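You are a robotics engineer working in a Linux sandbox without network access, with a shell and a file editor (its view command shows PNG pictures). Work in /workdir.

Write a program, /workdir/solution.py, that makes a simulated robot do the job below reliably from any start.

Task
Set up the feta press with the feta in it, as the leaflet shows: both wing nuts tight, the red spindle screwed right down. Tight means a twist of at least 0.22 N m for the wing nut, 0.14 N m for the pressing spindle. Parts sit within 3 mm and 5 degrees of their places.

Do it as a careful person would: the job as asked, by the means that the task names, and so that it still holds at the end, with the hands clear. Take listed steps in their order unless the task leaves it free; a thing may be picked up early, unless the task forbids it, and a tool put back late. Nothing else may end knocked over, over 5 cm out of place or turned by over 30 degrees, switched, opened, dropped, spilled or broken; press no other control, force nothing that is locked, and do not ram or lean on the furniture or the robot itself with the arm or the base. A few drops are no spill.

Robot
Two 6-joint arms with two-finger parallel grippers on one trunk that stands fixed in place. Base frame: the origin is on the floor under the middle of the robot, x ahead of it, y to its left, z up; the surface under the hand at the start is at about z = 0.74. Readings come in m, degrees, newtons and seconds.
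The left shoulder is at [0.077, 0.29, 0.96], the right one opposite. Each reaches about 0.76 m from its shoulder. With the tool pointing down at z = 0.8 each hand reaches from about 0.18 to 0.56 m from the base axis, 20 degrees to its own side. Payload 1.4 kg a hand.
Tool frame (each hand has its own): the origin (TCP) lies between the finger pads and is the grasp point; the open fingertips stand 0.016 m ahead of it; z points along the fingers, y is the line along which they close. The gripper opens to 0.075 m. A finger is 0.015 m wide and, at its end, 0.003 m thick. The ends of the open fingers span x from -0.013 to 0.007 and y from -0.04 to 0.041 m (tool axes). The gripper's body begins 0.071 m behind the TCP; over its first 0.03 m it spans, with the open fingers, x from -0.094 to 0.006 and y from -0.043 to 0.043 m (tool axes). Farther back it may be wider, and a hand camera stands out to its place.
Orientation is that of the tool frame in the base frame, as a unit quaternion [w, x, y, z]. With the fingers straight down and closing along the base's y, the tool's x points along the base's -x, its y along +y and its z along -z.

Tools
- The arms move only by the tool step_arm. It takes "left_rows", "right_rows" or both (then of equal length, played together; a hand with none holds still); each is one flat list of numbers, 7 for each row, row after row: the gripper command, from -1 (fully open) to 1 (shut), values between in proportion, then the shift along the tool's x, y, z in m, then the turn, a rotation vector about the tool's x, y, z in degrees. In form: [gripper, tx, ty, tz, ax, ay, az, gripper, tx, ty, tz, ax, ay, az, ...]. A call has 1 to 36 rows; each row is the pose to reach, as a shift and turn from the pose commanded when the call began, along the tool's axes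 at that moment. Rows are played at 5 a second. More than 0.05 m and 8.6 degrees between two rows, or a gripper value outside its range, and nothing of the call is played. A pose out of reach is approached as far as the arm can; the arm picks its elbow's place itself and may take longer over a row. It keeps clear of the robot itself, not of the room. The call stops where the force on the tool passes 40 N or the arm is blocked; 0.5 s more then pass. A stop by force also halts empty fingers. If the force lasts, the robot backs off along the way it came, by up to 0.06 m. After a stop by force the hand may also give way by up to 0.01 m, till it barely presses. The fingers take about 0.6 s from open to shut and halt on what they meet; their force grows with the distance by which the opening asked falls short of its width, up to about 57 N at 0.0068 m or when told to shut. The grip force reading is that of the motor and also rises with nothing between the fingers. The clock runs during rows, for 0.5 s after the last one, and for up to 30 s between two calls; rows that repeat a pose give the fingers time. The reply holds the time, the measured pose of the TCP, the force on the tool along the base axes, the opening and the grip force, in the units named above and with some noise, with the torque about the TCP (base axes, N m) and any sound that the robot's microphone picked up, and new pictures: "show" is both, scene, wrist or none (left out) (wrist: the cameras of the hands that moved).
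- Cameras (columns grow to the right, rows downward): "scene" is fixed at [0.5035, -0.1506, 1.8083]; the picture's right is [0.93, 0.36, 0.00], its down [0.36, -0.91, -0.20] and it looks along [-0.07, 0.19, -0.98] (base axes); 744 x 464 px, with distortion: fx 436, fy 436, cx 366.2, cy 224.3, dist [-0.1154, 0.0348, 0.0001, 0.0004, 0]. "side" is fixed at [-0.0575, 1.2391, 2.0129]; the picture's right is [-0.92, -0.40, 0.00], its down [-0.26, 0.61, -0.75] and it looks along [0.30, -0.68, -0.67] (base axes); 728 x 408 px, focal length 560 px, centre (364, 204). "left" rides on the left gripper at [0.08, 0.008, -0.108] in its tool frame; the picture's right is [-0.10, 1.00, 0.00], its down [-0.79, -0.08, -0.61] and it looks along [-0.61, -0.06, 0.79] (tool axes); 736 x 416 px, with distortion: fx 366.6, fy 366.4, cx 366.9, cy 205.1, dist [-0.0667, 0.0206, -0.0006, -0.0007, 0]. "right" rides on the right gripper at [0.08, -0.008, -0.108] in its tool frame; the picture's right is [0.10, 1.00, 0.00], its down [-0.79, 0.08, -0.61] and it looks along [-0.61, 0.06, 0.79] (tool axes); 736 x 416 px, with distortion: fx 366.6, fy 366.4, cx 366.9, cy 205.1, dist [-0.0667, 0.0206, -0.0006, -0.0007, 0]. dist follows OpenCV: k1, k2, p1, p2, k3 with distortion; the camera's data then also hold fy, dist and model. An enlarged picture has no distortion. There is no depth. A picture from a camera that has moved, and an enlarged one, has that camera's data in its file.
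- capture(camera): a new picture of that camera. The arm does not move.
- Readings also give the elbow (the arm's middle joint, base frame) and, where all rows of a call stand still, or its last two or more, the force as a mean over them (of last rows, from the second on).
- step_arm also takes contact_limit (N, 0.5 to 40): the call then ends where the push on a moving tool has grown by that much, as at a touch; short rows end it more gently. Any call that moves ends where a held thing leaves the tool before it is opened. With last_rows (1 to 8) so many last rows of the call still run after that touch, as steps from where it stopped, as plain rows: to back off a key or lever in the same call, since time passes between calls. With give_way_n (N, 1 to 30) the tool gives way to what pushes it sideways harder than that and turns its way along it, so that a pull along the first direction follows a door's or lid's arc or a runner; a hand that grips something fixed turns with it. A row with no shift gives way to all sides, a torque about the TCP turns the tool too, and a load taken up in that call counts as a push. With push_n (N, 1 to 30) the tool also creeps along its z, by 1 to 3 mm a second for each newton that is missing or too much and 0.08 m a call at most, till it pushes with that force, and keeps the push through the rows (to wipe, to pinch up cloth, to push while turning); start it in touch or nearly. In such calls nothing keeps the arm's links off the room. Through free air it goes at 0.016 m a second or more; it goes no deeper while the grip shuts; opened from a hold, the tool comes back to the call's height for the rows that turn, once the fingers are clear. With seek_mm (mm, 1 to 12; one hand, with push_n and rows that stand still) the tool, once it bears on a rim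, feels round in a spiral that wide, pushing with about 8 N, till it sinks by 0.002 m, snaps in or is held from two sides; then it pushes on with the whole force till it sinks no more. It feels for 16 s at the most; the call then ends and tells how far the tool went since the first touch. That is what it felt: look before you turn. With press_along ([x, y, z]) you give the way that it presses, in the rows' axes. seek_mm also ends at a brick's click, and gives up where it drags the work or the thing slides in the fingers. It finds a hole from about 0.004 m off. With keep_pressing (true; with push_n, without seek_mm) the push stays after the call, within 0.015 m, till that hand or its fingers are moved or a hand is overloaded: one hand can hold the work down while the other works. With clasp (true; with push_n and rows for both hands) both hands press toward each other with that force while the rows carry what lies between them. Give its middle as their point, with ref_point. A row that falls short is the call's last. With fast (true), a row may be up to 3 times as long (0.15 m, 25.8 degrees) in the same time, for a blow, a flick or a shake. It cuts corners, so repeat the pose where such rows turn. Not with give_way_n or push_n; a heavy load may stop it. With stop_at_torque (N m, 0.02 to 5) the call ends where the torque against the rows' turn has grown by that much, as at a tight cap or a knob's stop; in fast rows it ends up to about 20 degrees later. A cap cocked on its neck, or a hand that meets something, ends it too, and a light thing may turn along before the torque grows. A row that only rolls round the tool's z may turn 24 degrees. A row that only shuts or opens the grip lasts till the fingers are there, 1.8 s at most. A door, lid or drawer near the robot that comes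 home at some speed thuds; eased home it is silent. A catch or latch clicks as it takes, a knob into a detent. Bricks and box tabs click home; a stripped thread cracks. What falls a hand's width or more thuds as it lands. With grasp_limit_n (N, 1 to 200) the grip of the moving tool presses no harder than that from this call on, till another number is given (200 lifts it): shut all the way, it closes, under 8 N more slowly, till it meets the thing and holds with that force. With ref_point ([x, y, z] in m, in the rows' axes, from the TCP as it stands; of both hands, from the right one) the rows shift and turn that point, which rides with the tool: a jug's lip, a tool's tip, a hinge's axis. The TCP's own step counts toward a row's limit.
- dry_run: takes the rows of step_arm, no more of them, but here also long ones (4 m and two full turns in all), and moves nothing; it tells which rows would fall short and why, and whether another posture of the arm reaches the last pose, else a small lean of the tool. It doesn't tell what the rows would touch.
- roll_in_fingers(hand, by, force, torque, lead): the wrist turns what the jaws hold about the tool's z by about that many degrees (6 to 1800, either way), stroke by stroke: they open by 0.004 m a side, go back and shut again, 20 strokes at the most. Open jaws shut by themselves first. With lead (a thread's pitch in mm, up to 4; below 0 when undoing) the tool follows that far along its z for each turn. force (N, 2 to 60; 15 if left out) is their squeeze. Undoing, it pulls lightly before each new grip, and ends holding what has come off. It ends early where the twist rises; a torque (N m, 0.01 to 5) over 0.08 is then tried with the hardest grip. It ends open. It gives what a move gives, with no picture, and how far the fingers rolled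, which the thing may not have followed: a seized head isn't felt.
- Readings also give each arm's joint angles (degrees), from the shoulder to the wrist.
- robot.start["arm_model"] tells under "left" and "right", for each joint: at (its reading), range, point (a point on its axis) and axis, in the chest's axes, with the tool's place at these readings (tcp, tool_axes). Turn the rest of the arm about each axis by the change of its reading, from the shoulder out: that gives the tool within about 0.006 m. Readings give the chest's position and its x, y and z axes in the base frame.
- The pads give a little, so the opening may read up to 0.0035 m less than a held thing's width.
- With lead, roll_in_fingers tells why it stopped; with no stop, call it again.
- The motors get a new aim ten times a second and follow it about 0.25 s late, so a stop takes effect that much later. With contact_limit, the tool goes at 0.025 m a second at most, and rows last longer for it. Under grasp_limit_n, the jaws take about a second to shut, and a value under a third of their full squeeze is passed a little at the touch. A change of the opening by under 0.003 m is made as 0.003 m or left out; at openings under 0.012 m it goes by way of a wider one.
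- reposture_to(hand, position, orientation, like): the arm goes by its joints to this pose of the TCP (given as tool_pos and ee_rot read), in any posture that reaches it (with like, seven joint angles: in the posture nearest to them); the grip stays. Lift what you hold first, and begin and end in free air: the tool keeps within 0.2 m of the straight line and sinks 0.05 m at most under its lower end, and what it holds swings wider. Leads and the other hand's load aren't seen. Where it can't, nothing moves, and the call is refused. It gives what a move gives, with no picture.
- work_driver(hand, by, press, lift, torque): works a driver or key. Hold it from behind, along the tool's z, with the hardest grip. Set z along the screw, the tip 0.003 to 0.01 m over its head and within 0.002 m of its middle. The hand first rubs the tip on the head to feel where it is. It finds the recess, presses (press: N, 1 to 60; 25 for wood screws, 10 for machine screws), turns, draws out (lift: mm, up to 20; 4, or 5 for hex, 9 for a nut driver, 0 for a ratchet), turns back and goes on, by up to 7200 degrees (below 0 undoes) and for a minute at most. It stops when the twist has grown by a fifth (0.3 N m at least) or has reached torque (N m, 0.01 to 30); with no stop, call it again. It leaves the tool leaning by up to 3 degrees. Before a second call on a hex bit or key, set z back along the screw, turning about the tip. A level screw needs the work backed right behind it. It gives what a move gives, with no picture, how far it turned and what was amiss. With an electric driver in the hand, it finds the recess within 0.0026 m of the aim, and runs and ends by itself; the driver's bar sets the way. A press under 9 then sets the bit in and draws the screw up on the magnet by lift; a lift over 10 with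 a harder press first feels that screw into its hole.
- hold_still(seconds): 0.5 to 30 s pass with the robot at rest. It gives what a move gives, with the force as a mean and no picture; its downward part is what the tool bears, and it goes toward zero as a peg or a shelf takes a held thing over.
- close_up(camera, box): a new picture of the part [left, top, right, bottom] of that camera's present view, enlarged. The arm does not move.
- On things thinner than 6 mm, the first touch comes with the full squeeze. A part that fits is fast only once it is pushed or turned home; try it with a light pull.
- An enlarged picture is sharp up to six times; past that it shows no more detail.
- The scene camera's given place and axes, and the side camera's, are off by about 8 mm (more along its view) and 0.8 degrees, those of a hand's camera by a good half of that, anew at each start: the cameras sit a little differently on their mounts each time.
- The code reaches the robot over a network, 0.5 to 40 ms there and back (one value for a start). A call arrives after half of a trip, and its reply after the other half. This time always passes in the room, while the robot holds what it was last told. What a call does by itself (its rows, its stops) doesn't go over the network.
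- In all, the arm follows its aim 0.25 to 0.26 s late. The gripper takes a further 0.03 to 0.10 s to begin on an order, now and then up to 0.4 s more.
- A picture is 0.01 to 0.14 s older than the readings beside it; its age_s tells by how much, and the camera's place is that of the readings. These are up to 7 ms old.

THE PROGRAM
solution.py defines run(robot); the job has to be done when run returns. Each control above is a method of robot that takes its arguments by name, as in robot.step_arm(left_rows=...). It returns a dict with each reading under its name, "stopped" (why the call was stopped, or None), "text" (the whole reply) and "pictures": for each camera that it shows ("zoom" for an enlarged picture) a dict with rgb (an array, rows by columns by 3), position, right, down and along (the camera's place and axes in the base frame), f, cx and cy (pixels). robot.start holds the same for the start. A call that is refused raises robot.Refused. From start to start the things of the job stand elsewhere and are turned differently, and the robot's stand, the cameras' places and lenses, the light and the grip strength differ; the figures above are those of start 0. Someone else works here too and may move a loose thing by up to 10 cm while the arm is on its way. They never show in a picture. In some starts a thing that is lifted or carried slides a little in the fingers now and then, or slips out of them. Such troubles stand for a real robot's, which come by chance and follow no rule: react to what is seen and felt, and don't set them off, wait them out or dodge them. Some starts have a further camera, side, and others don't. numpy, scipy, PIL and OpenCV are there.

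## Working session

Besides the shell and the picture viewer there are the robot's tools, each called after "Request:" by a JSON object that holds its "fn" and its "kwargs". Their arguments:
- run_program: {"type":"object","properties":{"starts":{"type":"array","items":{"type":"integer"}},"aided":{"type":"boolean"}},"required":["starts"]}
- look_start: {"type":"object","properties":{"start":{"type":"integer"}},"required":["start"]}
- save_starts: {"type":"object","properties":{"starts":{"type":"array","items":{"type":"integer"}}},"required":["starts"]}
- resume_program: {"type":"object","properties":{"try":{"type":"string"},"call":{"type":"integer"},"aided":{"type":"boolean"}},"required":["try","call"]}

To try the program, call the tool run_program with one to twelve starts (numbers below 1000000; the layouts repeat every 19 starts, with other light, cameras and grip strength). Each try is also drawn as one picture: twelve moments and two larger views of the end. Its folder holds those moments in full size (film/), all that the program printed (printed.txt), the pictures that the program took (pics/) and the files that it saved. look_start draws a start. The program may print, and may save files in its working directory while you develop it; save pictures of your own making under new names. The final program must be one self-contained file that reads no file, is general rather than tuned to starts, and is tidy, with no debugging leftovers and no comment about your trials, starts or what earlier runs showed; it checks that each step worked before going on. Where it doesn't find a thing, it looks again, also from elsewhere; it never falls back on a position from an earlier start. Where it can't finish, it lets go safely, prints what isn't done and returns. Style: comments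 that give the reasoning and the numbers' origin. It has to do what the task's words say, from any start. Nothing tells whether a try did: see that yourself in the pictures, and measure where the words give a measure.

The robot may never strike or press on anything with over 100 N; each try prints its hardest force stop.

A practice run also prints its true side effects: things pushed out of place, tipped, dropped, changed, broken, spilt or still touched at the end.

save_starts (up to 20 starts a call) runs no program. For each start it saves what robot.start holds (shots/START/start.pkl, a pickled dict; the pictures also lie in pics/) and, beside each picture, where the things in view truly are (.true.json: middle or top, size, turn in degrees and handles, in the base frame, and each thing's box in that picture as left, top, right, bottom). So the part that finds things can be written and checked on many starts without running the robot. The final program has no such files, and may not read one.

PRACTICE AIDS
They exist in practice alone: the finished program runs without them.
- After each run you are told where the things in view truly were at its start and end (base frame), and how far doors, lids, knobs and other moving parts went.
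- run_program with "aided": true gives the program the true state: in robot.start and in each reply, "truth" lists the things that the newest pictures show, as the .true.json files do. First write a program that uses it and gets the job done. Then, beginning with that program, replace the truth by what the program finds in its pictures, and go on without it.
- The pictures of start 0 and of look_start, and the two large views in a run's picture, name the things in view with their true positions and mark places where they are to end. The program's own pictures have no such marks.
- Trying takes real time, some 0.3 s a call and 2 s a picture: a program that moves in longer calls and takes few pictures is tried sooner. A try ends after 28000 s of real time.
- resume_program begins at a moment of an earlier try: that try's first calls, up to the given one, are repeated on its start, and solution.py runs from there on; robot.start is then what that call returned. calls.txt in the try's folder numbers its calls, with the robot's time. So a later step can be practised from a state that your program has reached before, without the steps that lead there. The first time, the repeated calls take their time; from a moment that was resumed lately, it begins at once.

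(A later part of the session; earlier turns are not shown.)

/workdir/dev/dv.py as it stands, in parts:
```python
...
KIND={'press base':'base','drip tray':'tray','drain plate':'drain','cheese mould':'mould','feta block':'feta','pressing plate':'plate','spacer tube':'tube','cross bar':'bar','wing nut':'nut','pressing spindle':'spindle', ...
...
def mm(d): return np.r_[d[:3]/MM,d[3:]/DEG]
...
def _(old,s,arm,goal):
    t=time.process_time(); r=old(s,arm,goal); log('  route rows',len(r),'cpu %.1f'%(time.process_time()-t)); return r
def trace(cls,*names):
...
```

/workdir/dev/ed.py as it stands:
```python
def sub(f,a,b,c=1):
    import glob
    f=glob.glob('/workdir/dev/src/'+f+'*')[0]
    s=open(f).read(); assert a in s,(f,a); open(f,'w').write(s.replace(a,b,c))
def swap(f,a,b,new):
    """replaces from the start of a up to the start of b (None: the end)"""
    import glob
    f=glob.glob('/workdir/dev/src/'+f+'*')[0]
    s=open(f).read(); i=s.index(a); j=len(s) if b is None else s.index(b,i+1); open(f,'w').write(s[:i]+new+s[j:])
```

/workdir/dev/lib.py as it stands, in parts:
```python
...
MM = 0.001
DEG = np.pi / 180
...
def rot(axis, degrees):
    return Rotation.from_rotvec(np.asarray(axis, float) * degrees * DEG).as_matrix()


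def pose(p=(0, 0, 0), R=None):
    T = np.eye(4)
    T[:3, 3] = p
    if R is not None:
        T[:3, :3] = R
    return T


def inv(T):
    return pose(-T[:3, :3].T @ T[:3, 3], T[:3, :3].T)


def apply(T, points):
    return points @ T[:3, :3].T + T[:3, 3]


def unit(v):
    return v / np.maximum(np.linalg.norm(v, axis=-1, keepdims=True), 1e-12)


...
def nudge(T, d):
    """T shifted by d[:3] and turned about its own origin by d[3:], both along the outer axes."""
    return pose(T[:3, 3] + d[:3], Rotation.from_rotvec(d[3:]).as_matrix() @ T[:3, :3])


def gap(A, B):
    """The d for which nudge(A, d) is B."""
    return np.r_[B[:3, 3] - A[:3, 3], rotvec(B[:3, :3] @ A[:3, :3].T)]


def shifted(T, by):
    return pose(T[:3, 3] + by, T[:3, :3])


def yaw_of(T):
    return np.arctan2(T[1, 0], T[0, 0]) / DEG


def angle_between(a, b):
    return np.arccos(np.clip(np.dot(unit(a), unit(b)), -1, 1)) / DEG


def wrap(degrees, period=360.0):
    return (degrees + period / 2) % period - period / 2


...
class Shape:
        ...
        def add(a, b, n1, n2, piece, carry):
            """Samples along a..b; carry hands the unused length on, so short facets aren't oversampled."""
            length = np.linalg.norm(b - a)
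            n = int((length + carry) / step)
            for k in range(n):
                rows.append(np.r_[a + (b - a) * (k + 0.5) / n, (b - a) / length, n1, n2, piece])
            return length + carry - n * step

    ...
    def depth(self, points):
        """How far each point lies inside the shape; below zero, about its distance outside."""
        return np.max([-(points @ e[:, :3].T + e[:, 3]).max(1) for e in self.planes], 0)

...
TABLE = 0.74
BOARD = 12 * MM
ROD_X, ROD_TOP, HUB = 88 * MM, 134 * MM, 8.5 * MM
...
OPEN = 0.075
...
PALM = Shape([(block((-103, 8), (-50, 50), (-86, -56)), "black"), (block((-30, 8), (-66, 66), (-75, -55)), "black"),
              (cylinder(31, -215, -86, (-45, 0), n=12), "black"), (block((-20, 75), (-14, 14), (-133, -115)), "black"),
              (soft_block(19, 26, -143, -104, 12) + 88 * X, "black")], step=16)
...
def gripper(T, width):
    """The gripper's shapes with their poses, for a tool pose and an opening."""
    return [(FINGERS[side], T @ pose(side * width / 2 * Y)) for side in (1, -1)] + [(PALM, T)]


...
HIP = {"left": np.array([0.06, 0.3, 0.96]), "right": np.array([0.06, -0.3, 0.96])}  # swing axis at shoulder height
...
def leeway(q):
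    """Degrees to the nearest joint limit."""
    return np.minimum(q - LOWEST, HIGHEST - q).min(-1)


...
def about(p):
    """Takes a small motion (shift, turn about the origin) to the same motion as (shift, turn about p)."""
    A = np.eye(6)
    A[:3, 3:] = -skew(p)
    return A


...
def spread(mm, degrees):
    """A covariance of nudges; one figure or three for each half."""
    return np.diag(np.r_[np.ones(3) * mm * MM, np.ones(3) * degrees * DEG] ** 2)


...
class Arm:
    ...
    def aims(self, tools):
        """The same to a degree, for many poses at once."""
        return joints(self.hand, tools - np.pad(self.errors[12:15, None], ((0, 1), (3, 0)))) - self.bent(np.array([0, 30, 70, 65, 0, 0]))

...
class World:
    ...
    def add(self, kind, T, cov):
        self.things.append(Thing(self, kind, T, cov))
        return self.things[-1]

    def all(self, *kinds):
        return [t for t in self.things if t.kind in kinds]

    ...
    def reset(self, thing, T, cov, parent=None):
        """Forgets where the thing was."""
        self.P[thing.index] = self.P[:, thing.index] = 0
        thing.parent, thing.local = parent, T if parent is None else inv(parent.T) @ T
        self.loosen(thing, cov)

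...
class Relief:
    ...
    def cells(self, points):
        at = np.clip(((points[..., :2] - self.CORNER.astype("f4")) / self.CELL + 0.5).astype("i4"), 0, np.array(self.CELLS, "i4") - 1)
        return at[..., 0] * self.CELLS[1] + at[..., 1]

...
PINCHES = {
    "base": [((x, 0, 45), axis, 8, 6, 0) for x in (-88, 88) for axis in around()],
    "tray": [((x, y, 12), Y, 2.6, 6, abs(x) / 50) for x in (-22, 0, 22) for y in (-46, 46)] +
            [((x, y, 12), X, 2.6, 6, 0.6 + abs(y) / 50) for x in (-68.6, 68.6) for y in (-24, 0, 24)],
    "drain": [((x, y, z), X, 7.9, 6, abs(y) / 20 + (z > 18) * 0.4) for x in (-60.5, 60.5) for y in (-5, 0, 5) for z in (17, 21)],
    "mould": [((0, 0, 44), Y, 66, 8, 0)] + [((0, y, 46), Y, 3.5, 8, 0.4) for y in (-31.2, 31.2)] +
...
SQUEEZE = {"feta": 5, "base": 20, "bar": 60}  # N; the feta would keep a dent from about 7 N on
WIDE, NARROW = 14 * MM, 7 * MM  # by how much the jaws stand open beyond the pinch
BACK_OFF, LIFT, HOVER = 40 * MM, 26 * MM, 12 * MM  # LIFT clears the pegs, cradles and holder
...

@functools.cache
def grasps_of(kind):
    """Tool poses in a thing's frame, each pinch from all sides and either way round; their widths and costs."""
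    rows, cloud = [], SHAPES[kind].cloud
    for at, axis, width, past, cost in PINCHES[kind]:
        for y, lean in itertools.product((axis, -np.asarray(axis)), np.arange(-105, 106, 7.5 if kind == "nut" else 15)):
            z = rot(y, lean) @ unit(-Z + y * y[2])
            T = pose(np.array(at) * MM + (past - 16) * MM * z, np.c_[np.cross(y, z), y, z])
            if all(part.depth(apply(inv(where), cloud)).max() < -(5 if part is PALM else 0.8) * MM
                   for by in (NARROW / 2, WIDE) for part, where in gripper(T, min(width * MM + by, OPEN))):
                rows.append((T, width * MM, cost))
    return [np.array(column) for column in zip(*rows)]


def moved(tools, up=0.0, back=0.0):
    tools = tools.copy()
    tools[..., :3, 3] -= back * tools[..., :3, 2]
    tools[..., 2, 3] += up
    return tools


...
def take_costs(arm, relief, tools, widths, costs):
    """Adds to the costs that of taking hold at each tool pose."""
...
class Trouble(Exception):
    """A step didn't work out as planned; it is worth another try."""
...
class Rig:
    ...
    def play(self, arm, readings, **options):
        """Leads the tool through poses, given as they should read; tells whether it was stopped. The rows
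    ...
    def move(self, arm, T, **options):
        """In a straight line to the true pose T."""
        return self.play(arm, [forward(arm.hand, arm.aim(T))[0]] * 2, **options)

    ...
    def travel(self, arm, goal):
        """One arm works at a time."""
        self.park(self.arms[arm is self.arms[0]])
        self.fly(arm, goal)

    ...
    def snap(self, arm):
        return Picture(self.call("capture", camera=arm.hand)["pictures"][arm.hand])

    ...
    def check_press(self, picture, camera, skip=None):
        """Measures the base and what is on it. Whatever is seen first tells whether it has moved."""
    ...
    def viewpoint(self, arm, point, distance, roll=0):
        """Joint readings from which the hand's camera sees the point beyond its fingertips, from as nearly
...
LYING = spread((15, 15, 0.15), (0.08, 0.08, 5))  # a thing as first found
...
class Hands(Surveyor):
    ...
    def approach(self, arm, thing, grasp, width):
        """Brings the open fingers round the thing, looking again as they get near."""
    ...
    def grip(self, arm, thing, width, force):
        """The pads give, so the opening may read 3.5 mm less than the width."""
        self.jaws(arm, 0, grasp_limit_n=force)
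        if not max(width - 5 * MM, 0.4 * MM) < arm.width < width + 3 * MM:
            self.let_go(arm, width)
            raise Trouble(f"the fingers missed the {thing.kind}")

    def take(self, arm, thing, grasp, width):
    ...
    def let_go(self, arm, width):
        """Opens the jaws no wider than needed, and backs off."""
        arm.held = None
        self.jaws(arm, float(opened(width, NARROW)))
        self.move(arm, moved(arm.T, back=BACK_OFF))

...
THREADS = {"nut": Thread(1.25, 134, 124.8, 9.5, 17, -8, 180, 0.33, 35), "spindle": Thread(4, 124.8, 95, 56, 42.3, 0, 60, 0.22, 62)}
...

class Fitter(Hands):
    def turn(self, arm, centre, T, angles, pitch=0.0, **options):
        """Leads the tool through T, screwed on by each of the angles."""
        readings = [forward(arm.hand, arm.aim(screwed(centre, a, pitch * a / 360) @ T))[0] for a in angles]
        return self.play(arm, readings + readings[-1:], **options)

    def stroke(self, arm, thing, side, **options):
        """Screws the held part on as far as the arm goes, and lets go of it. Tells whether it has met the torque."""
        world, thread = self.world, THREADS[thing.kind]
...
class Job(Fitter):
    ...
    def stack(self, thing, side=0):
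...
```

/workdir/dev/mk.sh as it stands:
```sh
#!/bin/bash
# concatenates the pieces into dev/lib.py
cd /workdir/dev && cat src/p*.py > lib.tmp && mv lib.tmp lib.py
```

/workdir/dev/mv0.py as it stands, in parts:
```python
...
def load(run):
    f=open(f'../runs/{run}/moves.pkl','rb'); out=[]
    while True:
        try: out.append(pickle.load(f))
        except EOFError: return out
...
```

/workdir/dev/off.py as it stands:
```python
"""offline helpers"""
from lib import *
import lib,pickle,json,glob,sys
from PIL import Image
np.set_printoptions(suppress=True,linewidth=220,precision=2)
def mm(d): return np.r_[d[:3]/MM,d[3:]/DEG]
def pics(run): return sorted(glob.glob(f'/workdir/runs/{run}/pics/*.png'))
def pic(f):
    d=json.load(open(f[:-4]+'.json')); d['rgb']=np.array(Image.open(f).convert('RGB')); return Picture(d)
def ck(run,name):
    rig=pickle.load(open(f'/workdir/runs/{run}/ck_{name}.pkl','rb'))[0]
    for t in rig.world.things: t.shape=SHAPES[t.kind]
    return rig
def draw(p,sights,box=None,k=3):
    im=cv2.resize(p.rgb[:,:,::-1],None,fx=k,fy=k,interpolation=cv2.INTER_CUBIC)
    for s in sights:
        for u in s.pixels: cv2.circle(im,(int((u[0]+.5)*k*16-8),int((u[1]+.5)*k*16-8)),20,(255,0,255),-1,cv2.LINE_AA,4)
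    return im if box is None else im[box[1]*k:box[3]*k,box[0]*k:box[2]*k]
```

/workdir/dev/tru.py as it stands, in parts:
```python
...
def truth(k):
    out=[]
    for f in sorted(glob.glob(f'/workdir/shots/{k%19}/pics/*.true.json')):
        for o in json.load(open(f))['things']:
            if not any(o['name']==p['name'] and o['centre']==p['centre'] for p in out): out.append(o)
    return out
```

```bash
cd /workdir; dev/lg 008_start2 77 119 170 | grep -v "steer miss" | head -70
```

```text
 77 114.9 see drain left f366 True [0.81 1.00 n647 s5] [0.81 1.00 n659 s0] d [-0.8 -0.1 1.6 -0.7 0.6 -0.1]
 77 114.9 CHECKPOINT drain after call 77
 77 114.9 leg mould left grasp [0. 0. 52.] z [0.0, 0.0, -1.0] y [0.0, 1.0, 0.0] direct cpu 0.5
 77 114.9 >> take left mould 
 77 114.9 route rows 26 risk 0.0 cpu 0.0
 78 121.4 step l 26 p [270.5 269.7 869.3] q [3 -3 133 53 -2 -74] w74.4 g0 F [0.81, 0.13, 0.22] M [0.02, 0.02, 0.0] 
 79 121.4 see mould left f366 True [0.85 0.94 n352 s12] [0.85 0.94 n352 s5] d [3.1 3.5 5.1 -0. -0.3 -0.1]
 80 122.8 step l 3 p [274.7 271.5 820.3] q [4 4 138 40 -1 -74] w74.4 g0 F [0.1, -0.3, 0.0] M [-0.01, 0.02, -0.01] 
 81 122.8 see mould left f366 True [0.85 0.92 n361 s2] [0.85 0.92 n361 s0] d [-0.6 1.4 0.2 0.1 0. -0.1]
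 82 124.0 step l 2 p [274.4 272.3 813.6] q [4 5 139 38 -2 -73] w74.4 g0 F [0.4, 0.4, 0.3] M [0.01, 0.02, 0.01] 
 83 125.5 step l 2 {'contact_limit': 5} p [274.8 272.4 795.4] q [4 8 140 33 -2 -73] w74.4 g0 F [0.1, 0.2, 0.3] M [0.0, -0.02, 0.0] 
 84 126.4 step l 2 p [275. 272.2 793.9] q [4 8 141 33 -1 -73] w74.4 g0 F [1.2, -0.1, 0.3] M [-0.03, 0.01, -0.01] 
 85 127.6 step l 1 {'grasp_limit_n': 30} p [275.1 272.2 794.] q [4 8 141 33 -1 -73] w65.4 g31 F [-0.24, 0.11, 1.32] M [0.03, -0.09, 0.03] 
 86 128.5 step l 2 p [274.7 272.7 818.2] q [4 4 138 40 -1 -73] w65.4 g31 F [0.6, 0.2, -0.6] M [-0.03, 0.0, -0.05] 
 86 128.5 >> check_hold left
 87 128.5 see mould left f366 True [0.85 0.98 n378 s1] [0.85 0.98 n378 s0] d [-0.4 -0.6 0.5 0.1 0.3 -0.]
 87 128.5 >> put left 
 87 128.5 route rows 13 risk 0.0 cpu 0.0
 88 131.9 step l 13 p [419.3 98. 877.5] q [-25 43 67 71 -2 -41] w65.4 g30 F [-1.59, 0.67, -0.94] M [0.0, -0.01, 0.05] 
 89 131.9 see base out of sight
 89 131.9 see drain left f366 False [0.31 0.58 n315 s7] d [0. -0. -0. -0. 0. 0.]
 89 131.9 >> check_hold left 
 89 131.9 see drain left f366 False [0.31 0.58 n315 s7] d [0. -0. -0. -0. 0. 0.]
 89 131.9 see feta left f366 True [0.85 0.86 n55 s1] d [-0.5 0.7 -1.6 -0. 0.1 0.2]
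 89 131.9 see mould left f366 True [0.84 0.93 n378 s0] [0.84 0.93 n378 s0] d [0. -0. 0. -0. -0. -0.]
 90 133.2 step l 2 p [418.1 97.2 854.] q [-25 45 69 68 -2 -41] w65.4 g31 F [0.3, -0.6, 0.4] M [0.03, 0.01, 0.03] 
 91 134.2 step l 2 p [418.8 96.9 850.4] q [-25 45 70 67 -2 -41] w65.4 g30 F [0.7, -1.2, -0.8] M [0.0, -0.02, 0.01] 
 92 135.1 step l 2 p [419.2 96.6 851.3] q [-25 45 70 67 -2 -41] w65.4 g31 F [1.7, -0.9, 0.0] M [-0.01, 0.01, 0.01] 
 93 136.1 step l 2 p [419.5 96.9 853.] q [-25 45 70 67 -2 -41] w65.4 g31 F [2.1, -1.1, -0.3] M [0.02, 0.0, 0.03] 
 94 136.1 see base out of sight
 94 136.1 see drain left f366 False [0.33 0.60 n299 s13] d [0. 0. -0. 0. -0. 0.]
 94 136.1 >> check_hold left 
 94 136.1 see mould left f366 True [0.84 0.94 n378 s0] [0.84 0.94 n378 s0] d [0. 0. 0. 0. -0. 0.]
 95 137.3 step l 2 p [418.3 96.8 845.8] q [-25 45 72 65 -2 -41] w65.4 g30 F [-0.5, 0.5, 0.3] M [-0.01, 0.01, 0.0] 
 96 138.3 step l 2 p [418.7 97.4 844.] q [-25 45 72 65 -2 -41] w65.4 g30 F [0.2, -1.2, -0.2] M [0.01, 0.01, -0.04] 
 97 139.2 step l 2 p [418.7 96.1 843.6] q [-25 45 72 65 -2 -41] w65.4 g30 F [0.9, 1.0, -0.3] M [0.05, 0.02, -0.02] 
 98 140.2 step l 2 p [419.3 97.4 843.1] q [-25 46 72 65 -2 -41] w65.4 g30 F [-2.4, 0.5, -1.1] M [0.01, -0.03, 0.03] 
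 99 141.2 step l 2 {'contact_limit': 4} p [418.6 96.8 841.7] q [-25 45 72 65 -2 -41] w65.4 g31 F [-1.3, 0.5, -0.5] M [0.03, 0.02, 0.0] STOP stopped in row 1 (left hand): 
 99 141.2 text: left joints allow a turn about the tool's z of: [160.0, -70.0] | stopped in row 1 (left hand): the force on the tool changed by as much as was asked; the 
 100 142.1 step l 2 p [419.7 96.4 845.6] q [-25 45 71 65 -2 -41] w65.4 g31 F [-0.2, 0.0, -0.9] M [0.0, -0.04, -0.02] 
 101 142.1 see base left f366 False [0.24 0.00 n54 s7] [0.23 0.00 n37 s2] d [0. -0. -0. -0. 0. -0.]
 101 142.1 see drain left f366 False [0.31 0.59 n296 s9] d [0. 0. -0. 0. -0. 0.]
 101 142.1 >> check_hold left 
 101 142.1 see mould left f366 True [0.83 0.94 n382 s4] [0.83 0.94 n383 s0] d [0.8 0.2 -0.1 0.2 -1. 0.]
 102 143.5 step l 2 p [419.5 97.2 845.9] q [-25 46 70 67 -2 -41] w65.4 g30 F [-1.7, 0.7, 0.0] M [0.01, -0.05, -0.02] 
 103 144.4 step l 2 p [419.2 97. 843.1] q [-25 47 70 67 -3 -41] w65.4 g31 F [-1.9, 0.7, 0.0] M [0.03, 0.04, 0.0] 
 104 145.4 step l 2 p [418.2 96.9 843.2] q [-25 47 70 67 -3 -41] w65.4 g30 F [-2.0, 0.4, -1.3] M [0.04, -0.02, 0.01] 
 105 146.3 step l 2 p [419. 97.3 842.8] q [-24 46 70 66 -3 -41] w65.4 g30 F [1.2, -1.1, 2.0] M [0.07, -0.13, 0.01] 
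 106 147.3 step l 2 {'contact_limit': 4} p [418.3 97.2 841.7] q [-24 47 70 66 -3 -41] w65.4 g31 F [-2.7, -0.1, -0.7] M [0.02, -0.02, 0.0] STOP stopped in row 1 (left hand
 106 147.3 text: left joints allow a turn about the tool's z of: [160.0, -70.0] | stopped in row 1 (left hand): the force on the tool changed by as much as was asked; the
 107 148.3 step l 2 p [419.1 96.3 845.7] q [-25 46 70 67 -3 -41] w65.4 g30 F [2.4, -1.6, -0.9] M [-0.02, 0.01, 0.02] 
 108 148.3 see base out of sight
 108 148.3 see drain left f366 False [0.33 0.57 n316 s22] d [0. 0. -0. -0. 0. -0.]
 108 148.3 >> check_hold left 
 108 148.3 see feta left f366 True [0.85 0.64 n60 s0] d [0.3 0.2 -0.4 -0. -0.1 0.1]
 108 148.3 see mould left f366 True [0.83 0.90 n390 s10] [0.83 0.90 n390 s0] d [1.3 0.3 -0.1 0.4 -1.6 0.]
 109 149.6 step l 2 p [419.4 96.6 845.8] q [-24 48 68 69 -4 -40] w65.4 g31 F [-0.9, 1.0, -1.2] M [0.01, -0.01, 0.03] 
 110 150.6 step l 2 p [419.5 96.8 843.5] q [-24 48 68 69 -4 -40] w65.4 g30 F [-0.2, 0.6, 0.4] M [-0.01, -0.02, -0.01] 
 111 151.5 step l 2 p [418.4 97.2 842.8] q [-24 48 68 69 -4 -40] w65.4 g31 F [-0.2, -1.4, -0.7] M [0.04, -0.03, 0.04] 
 112 152.4 step l 2 p [418.9 97.3 843.8] q [-24 48 68 69 -4 -40] w65.4 g30 F [1.2, 0.2, -1.4] M [-0.01, 0.04, 0.0] 
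 113 153.5 step l 2 {'contact_limit': 4} p [418.8 96.6 842.4] q [-24 48 68 68 -4 -40] w65.4 g30 F [-1.1, 0.2, -0.2] M [-0.04, 0.0, -0.01] STOP stopped in row 1 (left hand
 113 153.5 text: left joints allow a turn about the tool's z of: [160.0, -80.0] | stopped in row 1 (left hand): the force on the tool changed by as much as was asked; the
 114 154.4 step l 2 p [418.9 96.4 844.5] q [-24 48 68 69 -4 -40] w65.4 g31 F [0.6, 0.0, -1.4] M [0.01, -0.01, 0.0] 
 115 154.4 see base out of sight
 115 154.4 see drain left f366 False [0.32 0.62 n315 s12] d [0. 0. -0. 0. -0. 0.]
 115 154.4 >> check_hold left 
 115 154.4 see mould left f366 True [0.84 0.95 n392 s2] [0.84 0.95 n392 s0] d [0.4 0.1 -0.1 0.2 -0.6 0.]
 116 155.7 step l 2 p [419.6 96.9 846.6] q [-24 48 67 70 -4 -40] w65.4 g30 F [-1.4, 0.1, -0.7] M [-0.02, 0.03, -0.02] 
 117 156.6 step l 2 p [419.5 96.9 844.1] q [-24 49 66 70 -4 -40] w65.4 g30 F [0.2, 0.4, 0.2] M [0.0, -0.03, 0.01] 
 118 157.7 step l 2 {'contact_limit': 4} p [418.9 96.5 841.9] q [-24 49 67 70 -4 -40] w65.4 g30 F [0.2, 0.1, 0.3] M [0.0, 0.0, 0.0] STOP stopped in row 1 (left hand): the
```

```bash
cd /workdir/dev; cat tru.py; cat > /tmp/t.py <<'EOF'
from off import *
R=ck('026_start8','nut-1'); w=R.world
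arm=R.arms[0]; print(arm.errors[:6]/DEG, arm.errors[12:15]/MM, R.arms[1].errors[:6]/DEG)
arm.errors[:6]=0; arm.errors[12:]=0
for kind,h in (('nut',0.134),('nut',0.125),('spindle',0.12),('spindle',0.104)):
    th=THREADS[kind]
    for rho in (0.14,0.17,0.2,0.25,0.3,0.4,0.42,0.43,0.44,0.45,0.46,0.47,0.48,0.49,0.5,0.51):
        c=np.array([0.06+rho,0.3,TABLE+h])
        out=[]
        for lean in range(3):
            tools=np.array([pose(c,rot(Z,y))@th.grasps[lean] for y in range(0,360,3)])
            free=leeway(arm.aims(tools))>2.5
            out.append(int(free.sum()*3))
        print(kind,h,rho,out,end=' | ')
    print()
EOF
PYTHONPATH=.:$PYTHONPATH python3 /tmp/t.py | sed 's/nut 0.1[0-9]* //g; s/spindle 0.1[0-9]* //g'
```

```text
import json,glob
def truth(k):
    out=[]
    for f in sorted(glob.glob(f'/workdir/shots/{k%19}/pics/*.true.json')):
        for o in json.load(open(f))['things']:
            if not any(o['name']==p['name'] and o['centre']==p['centre'] for p in out): out.append(o)
    return out
[-0.94 -0.57  0.41 -0.08  1.23  0.62] [ 5.81 -2.74  2.17] [-0.23  0.57 -0.02 -0.92  0.4   2.97]
0.14 [261, 240, 222] | 0.17 [255, 240, 222] | 0.2 [252, 237, 222] | 0.25 [246, 234, 222] | 0.3 [243, 234, 222] | 0.4 [240, 231, 222] | 0.42 [240, 231, 222] | 0.43 [237, 231, 222] | 0.44 [237, 231, 222] | 0.45 [159, 231, 222] | 0.46 [123, 231, 207] | 0.47 [93, 231, 195] | 0.48 [63, 198, 180] | 0.49 [39, 0, 165] | 0.5 [12, 0, 141] | 0.51 [0, 0, 93] | 
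0.14 [261, 240, 222] | 0.17 [255, 240, 222] | 0.2 [252, 237, 222] | 0.25 [246, 234, 222] | 0.3 [243, 234, 222] | 0.4 [240, 231, 222] | 0.42 [240, 231, 222] | 0.43 [237, 231, 222] | 0.44 [237, 231, 222] | 0.45 [192, 231, 222] | 0.46 [144, 231, 219] | 0.47 [111, 231, 204] | 0.48 [81, 231, 192] | 0.49 [57, 57, 174] | 0.5 [30, 0, 156] | 0.51 [3, 0, 111] | 
0.14 [261, 243, 219] | 0.17 [255, 237, 219] | 0.2 [249, 237, 225] | 0.25 [243, 237, 225] | 0.3 [243, 231, 225] | 0.4 [237, 231, 225] | 0.42 [168, 231, 213] | 0.43 [126, 231, 201] | 0.44 [96, 231, 189] | 0.45 [72, 195, 183] | 0.46 [42, 147, 171] | 0.47 [18, 0, 153] | 0.48 [0, 0, 141] | 0.49 [0, 0, 123] | 0.5 [0, 0, 69] | 0.51 [0, 0, 0] | 
0.14 [261, 243, 219] | 0.17 [255, 237, 219] | 0.2 [249, 237, 225] | 0.25 [243, 237, 225] | 0.3 [243, 231, 225] | 0.4 [237, 231, 225] | 0.42 [237, 231, 225] | 0.43 [198, 231, 225] | 0.44 [144, 231, 213] | 0.45 [114, 231, 201] | 0.46 [84, 225, 189] | 0.47 [54, 177, 177] | 0.48 [30, 0, 159] | 0.49 [6, 0, 147] | 0.5 [0, 0, 111] | 0.51 [0, 0, 45] | 
```

```bash
cd /workdir/dev; ls; grep -l "truth(" *.py; python3 - <<'EOF'
from tru import truth
import json
for k in range(19):
    t={o['name']:o for o in truth(k)}
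    def f(n): 
        o=t.get(n); return '%.3f %.3f %4d'%(o['centre'][0],o['centre'][1],o['yaw']) if o else None
    print(k,'base',f('press base'),'| white',f('white prep board'),'| green',f('green prep board'),'| leaf',f('feta press leaflet'))
print(json.dumps(truth(0)[0]))
EOF
```

```text
__pycache__
ba0.py
ba1.pkl
ba1.py
col0.pkl
col0.py
dv.py
ed.py
err0.py
err1.py
err2.py
err3.py
fin0.pkl
fin0.py
lay0.py
lg
lib.py
lib0.py
mk.sh
mod0.py
mont.py
mv0.py
mv1.py
mv2.py
mv3.py
mv4.py
off.py
plot.py
src
src_ctx2
t_fit.py
t_fix.py
t_scan.py
t_tray.py
t_tray2.py
t_tray3.py
tru.py
x0.py
x1.py
x2.py
x3.py
x4.py
x5.py
x6.py
xs.py
lay0.py
t_fix.py
t_scan.py
t_tray.py
tru.py
0 base 0.544 0.073  174 | white 0.504 0.340  -80 | green 0.510 -0.197  -89 | leaf None
1 base 0.513 0.056   -3 | white 0.496 0.358  -90 | green 0.534 -0.196  -92 | leaf None
2 base 0.417 0.095   14 | white 0.423 0.339  -89 | green 0.391 -0.148  -89 | leaf 0.734 0.063  -82
3 base 0.449 0.161   47 | white 0.467 0.469  -87 | green 0.445 -0.139  -84 | leaf 0.752 0.103  -88
4 base 0.495 0.131  162 | white 0.468 0.400  -93 | green 0.471 -0.145  -94 | leaf None
5 base 0.426 0.118   19 | white 0.408 0.395  -92 | green 0.424 -0.177  -94 | leaf None
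6 base 0.555 0.138 -179 | white 0.531 0.398  -90 | green 0.504 -0.155  -89 | leaf None
7 base 0.525 0.189 -165 | white 0.481 0.441  -90 | green None | leaf None
8 base 0.385 0.229 -154 | white 0.397 0.513  -90 | green 0.431 -0.049  -92 | leaf None
9 base 0.536 0.152    9 | white 0.504 0.429  -90 | green 0.499 -0.104  -90 | leaf None
10 base 0.499 0.029   -7 | white 0.461 0.298 -100 | green 0.468 -0.250  -81 | leaf None
11 base 0.439 0.016   -1 | white 0.474 0.302  -86 | green 0.454 -0.254 -102 | leaf None
12 base 0.466 0.125   -4 | white 0.457 0.335  -90 | green 0.481 -0.214  -86 | leaf None
13 base 0.452 0.199 -170 | white 0.468 0.507  -96 | green 0.457 -0.055  -90 | leaf None
14 base 0.507 0.080  -24 | white 0.511 0.353 -102 | green 0.496 -0.215  -82 | leaf None
15 base 0.392 0.158  164 | white 0.419 0.440  -85 | green 0.408 -0.109  -90 | leaf 0.734 0.228  -88
16 base 0.540 0.135  180 | white 0.487 0.402  -89 | green 0.515 -0.132 -101 | leaf None
17 base 0.450 0.025  -94 | white 0.398 0.282  -91 | green 0.427 -0.250  -87 | leaf None
18 base 0.409 -0.007    2 | white 0.366 0.254  -97 | green 0.370 -0.275  -95 | leaf 0.675 0.028  -91
{"name": "press base", "centre": [0.544, 0.073, 0.807], "size": [0.22, 0.125, 0.134], "yaw": 174.0, "tilt": 0, "foot_top_z": [0.74, 0.874], "box": [280, 183, 384, 372]}
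```

```bash
cd /workdir/dev; cat > src/p82_drag.py <<'EOF'


# --------------------------------------------------------------------------------------
# Dragging the base within reach
# --------------------------------------------------------------------------------------
# A hand can give a nut half a turn up to 0.44 m from its swing axis, and with a slight lean up to 0.475 m.
EASY_REACH, FULL_REACH = 0.42, 0.46
SKID = 0.11  # torque over force of the base's friction, in m, as its turn under a sideways pull shows
LEGS, STEPS = 2, 6  # a pull has two straight legs, since a thing led by one point can't go sideways at once
FOOTPRINT = np.array([x + 1j * y for x in np.linspace(-110, 110, 9) for y in np.linspace(-62.5, 62.5, 5) if abs(x) > 100 or abs(y) > 60]) * MM


def flat(T):
    """Place and heading on the table, each as a complex number."""
    return complex(*T[:2, 3]), unit(T[:2, 0]) @ [1, 1j]


def stretch(place, heading):
    """How far the less handy of the rods is from the swing axis nearer to it."""
    return np.max([np.min([abs(place + side * ROD_X * heading - complex(*hip[:2])) for hip in HIP.values()], 0) for side in (1, -1)], 0)


def trail(T, side, pulls):
    """Places and headings that the base goes through, for each row of pulls on one of its rods."""
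    place, heading = flat(T)
    rod, heading, track = place + side * ROD_X * heading, np.full(len(pulls), heading), []
    for step in np.repeat(pulls / STEPS, STEPS, axis=1).T:
        rod = rod + step
        heading = heading * np.exp(1j * side * ROD_X * (step / heading).imag / (SKID ** 2 + ROD_X ** 2))
        track.append([rod - side * ROD_X * heading, heading])
    return np.transpose(track, (1, 2, 0))


def best_pull(world, relief, side):
    """The cost and the base's poses of the shortest pull that brings both rods well within reach. The base
    keeps 10 mm from the boards and overhangs the table by 20 mm at most."""
    free = (relief.height < TABLE + 3 * MM).astype("u1")
    room = relief.CELL * (cv2.distanceTransform(free, cv2.DIST_L2, 5) - cv2.distanceTransform(1 - free, cv2.DIST_L2, 5))

    def crowding(places, headings):
        outline = places[..., None] + headings[..., None] * FOOTPRINT
        gaps = np.minimum(room.take(relief.cells(np.stack([outline.real, outline.imag], -1))) - 10 * MM, outline.real - world.edge + 20 * MM)
        return np.maximum(-gaps.min(-1), 0)

    rng, T = np.random.default_rng(), world.base.T
    now, pulls = crowding(*np.array(flat(T))[:, None]), np.zeros((1, LEGS))
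    for scatter in (0.08, 0.03, 0.01):
        pulls = pulls[rng.integers(len(pulls), size=4000)] + scatter * rng.normal(size=(4000, LEGS, 2)) @ [1, 1j]
        places, headings = trail(T, side, pulls)
        crowded, turned_by = crowding(places, headings), np.angle(headings[:, -1] / flat(T)[1])
        costs = ((np.maximum(stretch(places[:, -1], headings[:, -1]) - EASY_REACH, 0) / 0.015) ** 2 + np.abs(pulls).sum(1) / 0.1 + turned_by ** 2
                 + (np.maximum(crowded.max(1) - now, 0) / (4 * MM)) ** 2 + crowded[:, -1] / (10 * MM))
        best, pulls = costs.argmin(), pulls[np.argsort(costs)[:40]]
    return costs[best], [pose((p.real, p.imag, T[2, 3]), rot(Z, np.angle(h) / DEG)) for p, h in zip(places[best], headings[best])]


def plan_drag(world):
    """The arm, grasp and width, and the base's poses, for the best pull. The fingers take a rod, or the tube on it,
    low enough for the press not to tip."""
    base = world.base
    riders = [t for t in world.things if t.parent is base]
    relief, plans = Relief(world, [base] + riders), []
    cloud = np.vstack([base.shape.cloud] + [apply(t.local, t.shape.cloud) for t in riders])
    for side in (1, -1):
        cost, poses = best_pull(world, relief, side)
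        grasps, widths, _ = (column[side * grasps_of("base")[0][:, 0, 3] > 0] for column in grasps_of("base"))
        if any(t.kind == "tube" and side * t.local[0, 3] > 0 for t in riders):
            widths = np.full(len(grasps), PINCHES["tube"][0][2] * MM)
        for arm in world.arms.values():
            if not arm.held:
                costs = np.max([take_costs(arm, relief, T @ grasps, widths, cost) for T in [base.T] + poses[2::3]], 0)
                plans += [(costs[k], arm, grasps[k], widths[k], poses) for k in np.flatnonzero(np.isfinite(costs))]
    for _, arm, grasp, width, poses in sorted(plans, key=lambda plan: plan[0]):
        if all(clears(moved(grasp, back=back), width + WIDE, cloud, 2 * MM) for back in (0, BACK_OFF / 2, BACK_OFF)):
            return arm, grasp, width, poses
    raise Trouble("no hand can take hold of the base")


class Hauler(Hands):
    def drag(self):
        world, base = self.world, self.world.base
        arm, grasp, width, poses = plan_drag(world)
        planned = base.T
        self.approach(arm, base, grasp, width)
        if np.linalg.norm(gap(planned, base.T) * [1, 1, 0, 0, 0, 0.1]) > 8 * MM:
            self.move(arm, moved(arm.T, back=BACK_OFF))
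            return
        self.grip(arm, base, width, SQUEEZE["base"])
        wound = np.zeros(6)  # the soft arm trails its command by up to 30 mm, and would spring on when it lets go
        for T in poses:
            if self.move(arm, T @ grasp, contact_limit=20):
                wound *= 0
                break
            wound += gap(arm.read, arm.asked)
        self.play(arm, [nudge(arm.read, -wound)] * 2)
        rod = about(T[:3, 3] - (T @ grasp)[:3, 3])
        world.reset(base, shifted(T, gap(T @ grasp, arm.T)[:3] * [1, 1, 0]), rod @ spread((3, 3, 0.15), (0.08, 0.08, 8)) @ rod.T)
        self.let_go(arm, width + NARROW)
        self.look_over_press(arm)

    def look_over_press(self, arm, roll=0):
        self.travel(arm, self.viewpoint(arm, apply(self.world.base.T, 50 * MM * Z), 0.3, roll))
        picture = self.snap(arm)
        self.check_press(picture, arm.camera)
        return picture

    def bring_within_reach(self):
        for _ in range(4):
            if stretch(*flat(self.world.base.T)) < FULL_REACH:
                break
            self.drag()
EOF
cat > /tmp/e.py <<'EOF'
from ed import *
sub('p60','''@functools.cache
def grasps_of''','''def clears(tool, opening, cloud, margin):
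    """Whether the fingers keep the margin from all points, and the palm 5 mm."""
    return all(part.depth(apply(inv(where), cloud)).max() < -(5 * MM if part is PALM else margin) for part, where in gripper(tool, min(opening, OPEN)))


@functools.cache
def grasps_of''')
sub('p60','''            if all(part.depth(apply(inv(where), cloud)).max() < -(5 if part is PALM else 0.8) * MM
                   for by in (NARROW / 2, WIDE) for part, where in gripper(T, min(width * MM + by, OPEN))):
''','''            if all(clears(T, width * MM + by, cloud, 0.8 * MM) for by in (NARROW / 2, WIDE)):
''')
sub('p85','class Fitter(Hands)','class Fitter(Hauler)')
EOF
PYTHONPATH=.:$PYTHONPATH python3 /tmp/e.py; ./mk.sh; cat t_fix.py | head -40; cat > mkworld.py <<'EOF'
from off import *
from tru import truth
from dv import KIND
def mkworld(k):
    st=pickle.load(open(f'/workdir/shots/{k}/start.pkl','rb')); w=World(st)
    ts=truth(k)
    if not any(o['name']=='green prep board' for o in ts): ts.append(dict(name='green prep board',centre=[0.49,-0.09,0.757],yaw=-90,size=[0,0,0]))
    for o in ts:
        kind=KIND.get(o['name'])
        if kind in ('base','green board','white board'):
            w.add(kind,pose((*o['centre'][:2],TABLE),rot(Z,o['yaw'])),LYING)
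        elif kind in ('tray','drain','mould','feta','plate','tube','bar'):
            w.add(kind,pose((*o['centre'][:2],TABLE+BOARD),rot(Z,o['yaw'])),LYING)
    w.base=w.all('base')[0]; w.edge=w.base.T[0,3]-0.25
    return w
EOF
cat > /tmp/t.py <<'EOF'
from mkworld import *
import time
ims=[]
for k in range(19):
    w=mkworld(k); s0=stretch(*flat(w.base.T)); t=time.process_time()
    im=np.full((330,420,3),255,'u1')
    def px(p): return np.c_[(0.55-p[:,1])*500,(0.8-p[:,0])*500].astype('i4')
    def box(shape,T,col): cv2.polylines(im,[cv2.convexHull(px(apply(T,shape.points)))],True,col,1)
    for th in w.things: box(th.shape,th.T,(0,0,0))
    cv2.line(im,(0,int((0.8-w.edge)*500)),(420,int((0.8-w.edge)*500)),(0,160,0))
    out=''
    for it in range(3):
        if stretch(*flat(w.base.T))<FULL_REACH: break
        arm,g,width,poses=plan_drag(w)
        for T in poses: box(w.base.shape,T,(230,200,200))
        box(w.base.shape,poses[-1],(0,0,255))
        cv2.polylines(im,[px(np.array([(T@g)[:3,3] for T in [w.base.T]+poses]))],False,(255,0,0),2)
        out+=' | %s lean %.0f turn %.0f -> %.3f'%(arm.hand,angle_between(g[:3,2],-Z),wrap(yaw_of(poses[-1])-yaw_of(w.base.T)),stretch(*flat(poses[-1])))
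        w.base.local=poses[-1]
    print(k,'%.3f'%s0,out,'cpu %.1f'%(time.process_time()-t)); cv2.putText(im,str(k),(5,20),0,0.7,(0,0,255),2); ims.append(im)
ims.append(ims[0]*0)
cv2.imwrite('/tmp/drag.png',np.vstack([np.hstack(ims[i:i+4]) for i in range(0,20,4)]))
EOF
PYTHONPATH=.:$PYTHONPATH python3 /tmp/t.py
```

```text
from tru import *
import numpy as np
for k in (0,3,8,12):
    print(k,[(o['name'][:9],np.round(np.array(o['centre'])*1e3).astype(int).tolist()) for o in truth(k) if o['name'][:5] in('cross','green','press','white') ])
print(truth(0)[0])
0 0.618  | right lean 60 turn 15 -> 0.450 cpu 7.9
1 0.595  | left lean 60 turn 26 -> 0.422 cpu 0.4
2 0.479  | left lean 15 turn -4 -> 0.421 cpu 0.4
3 0.455  cpu 0.0
4 0.555  | left lean 15 turn -0 -> 0.421 cpu 0.5
5 0.475  | left lean 15 turn -3 -> 0.422 cpu 0.4
6 0.605  | left lean 30 turn -1 -> 0.448 cpu 0.5
7 0.557  | left lean 30 turn -5 -> 0.421 cpu 0.4
8 0.405  cpu 0.0
9 0.579  | left lean 30 turn -10 -> 0.426 cpu 0.4
10 0.597  | right lean 60 turn 18 -> 0.429 cpu 0.5
11 0.547  | right lean 15 turn -8 -> 0.420 cpu 0.5
12 0.526  | left lean 15 turn 0 -> 0.421 cpu 0.5
13 0.486  | left lean 15 turn -2 -> 0.421 cpu 0.5
14 0.586  | left lean 45 turn 7 -> 0.421 cpu 0.5
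15 0.449  cpu 0.0
16 0.591  | left lean 30 turn -1 -> 0.435 cpu 0.5
17 0.451  cpu 0.0
18 0.528  | left lean 15 turn 9 -> 0.423 cpu 0.5
```

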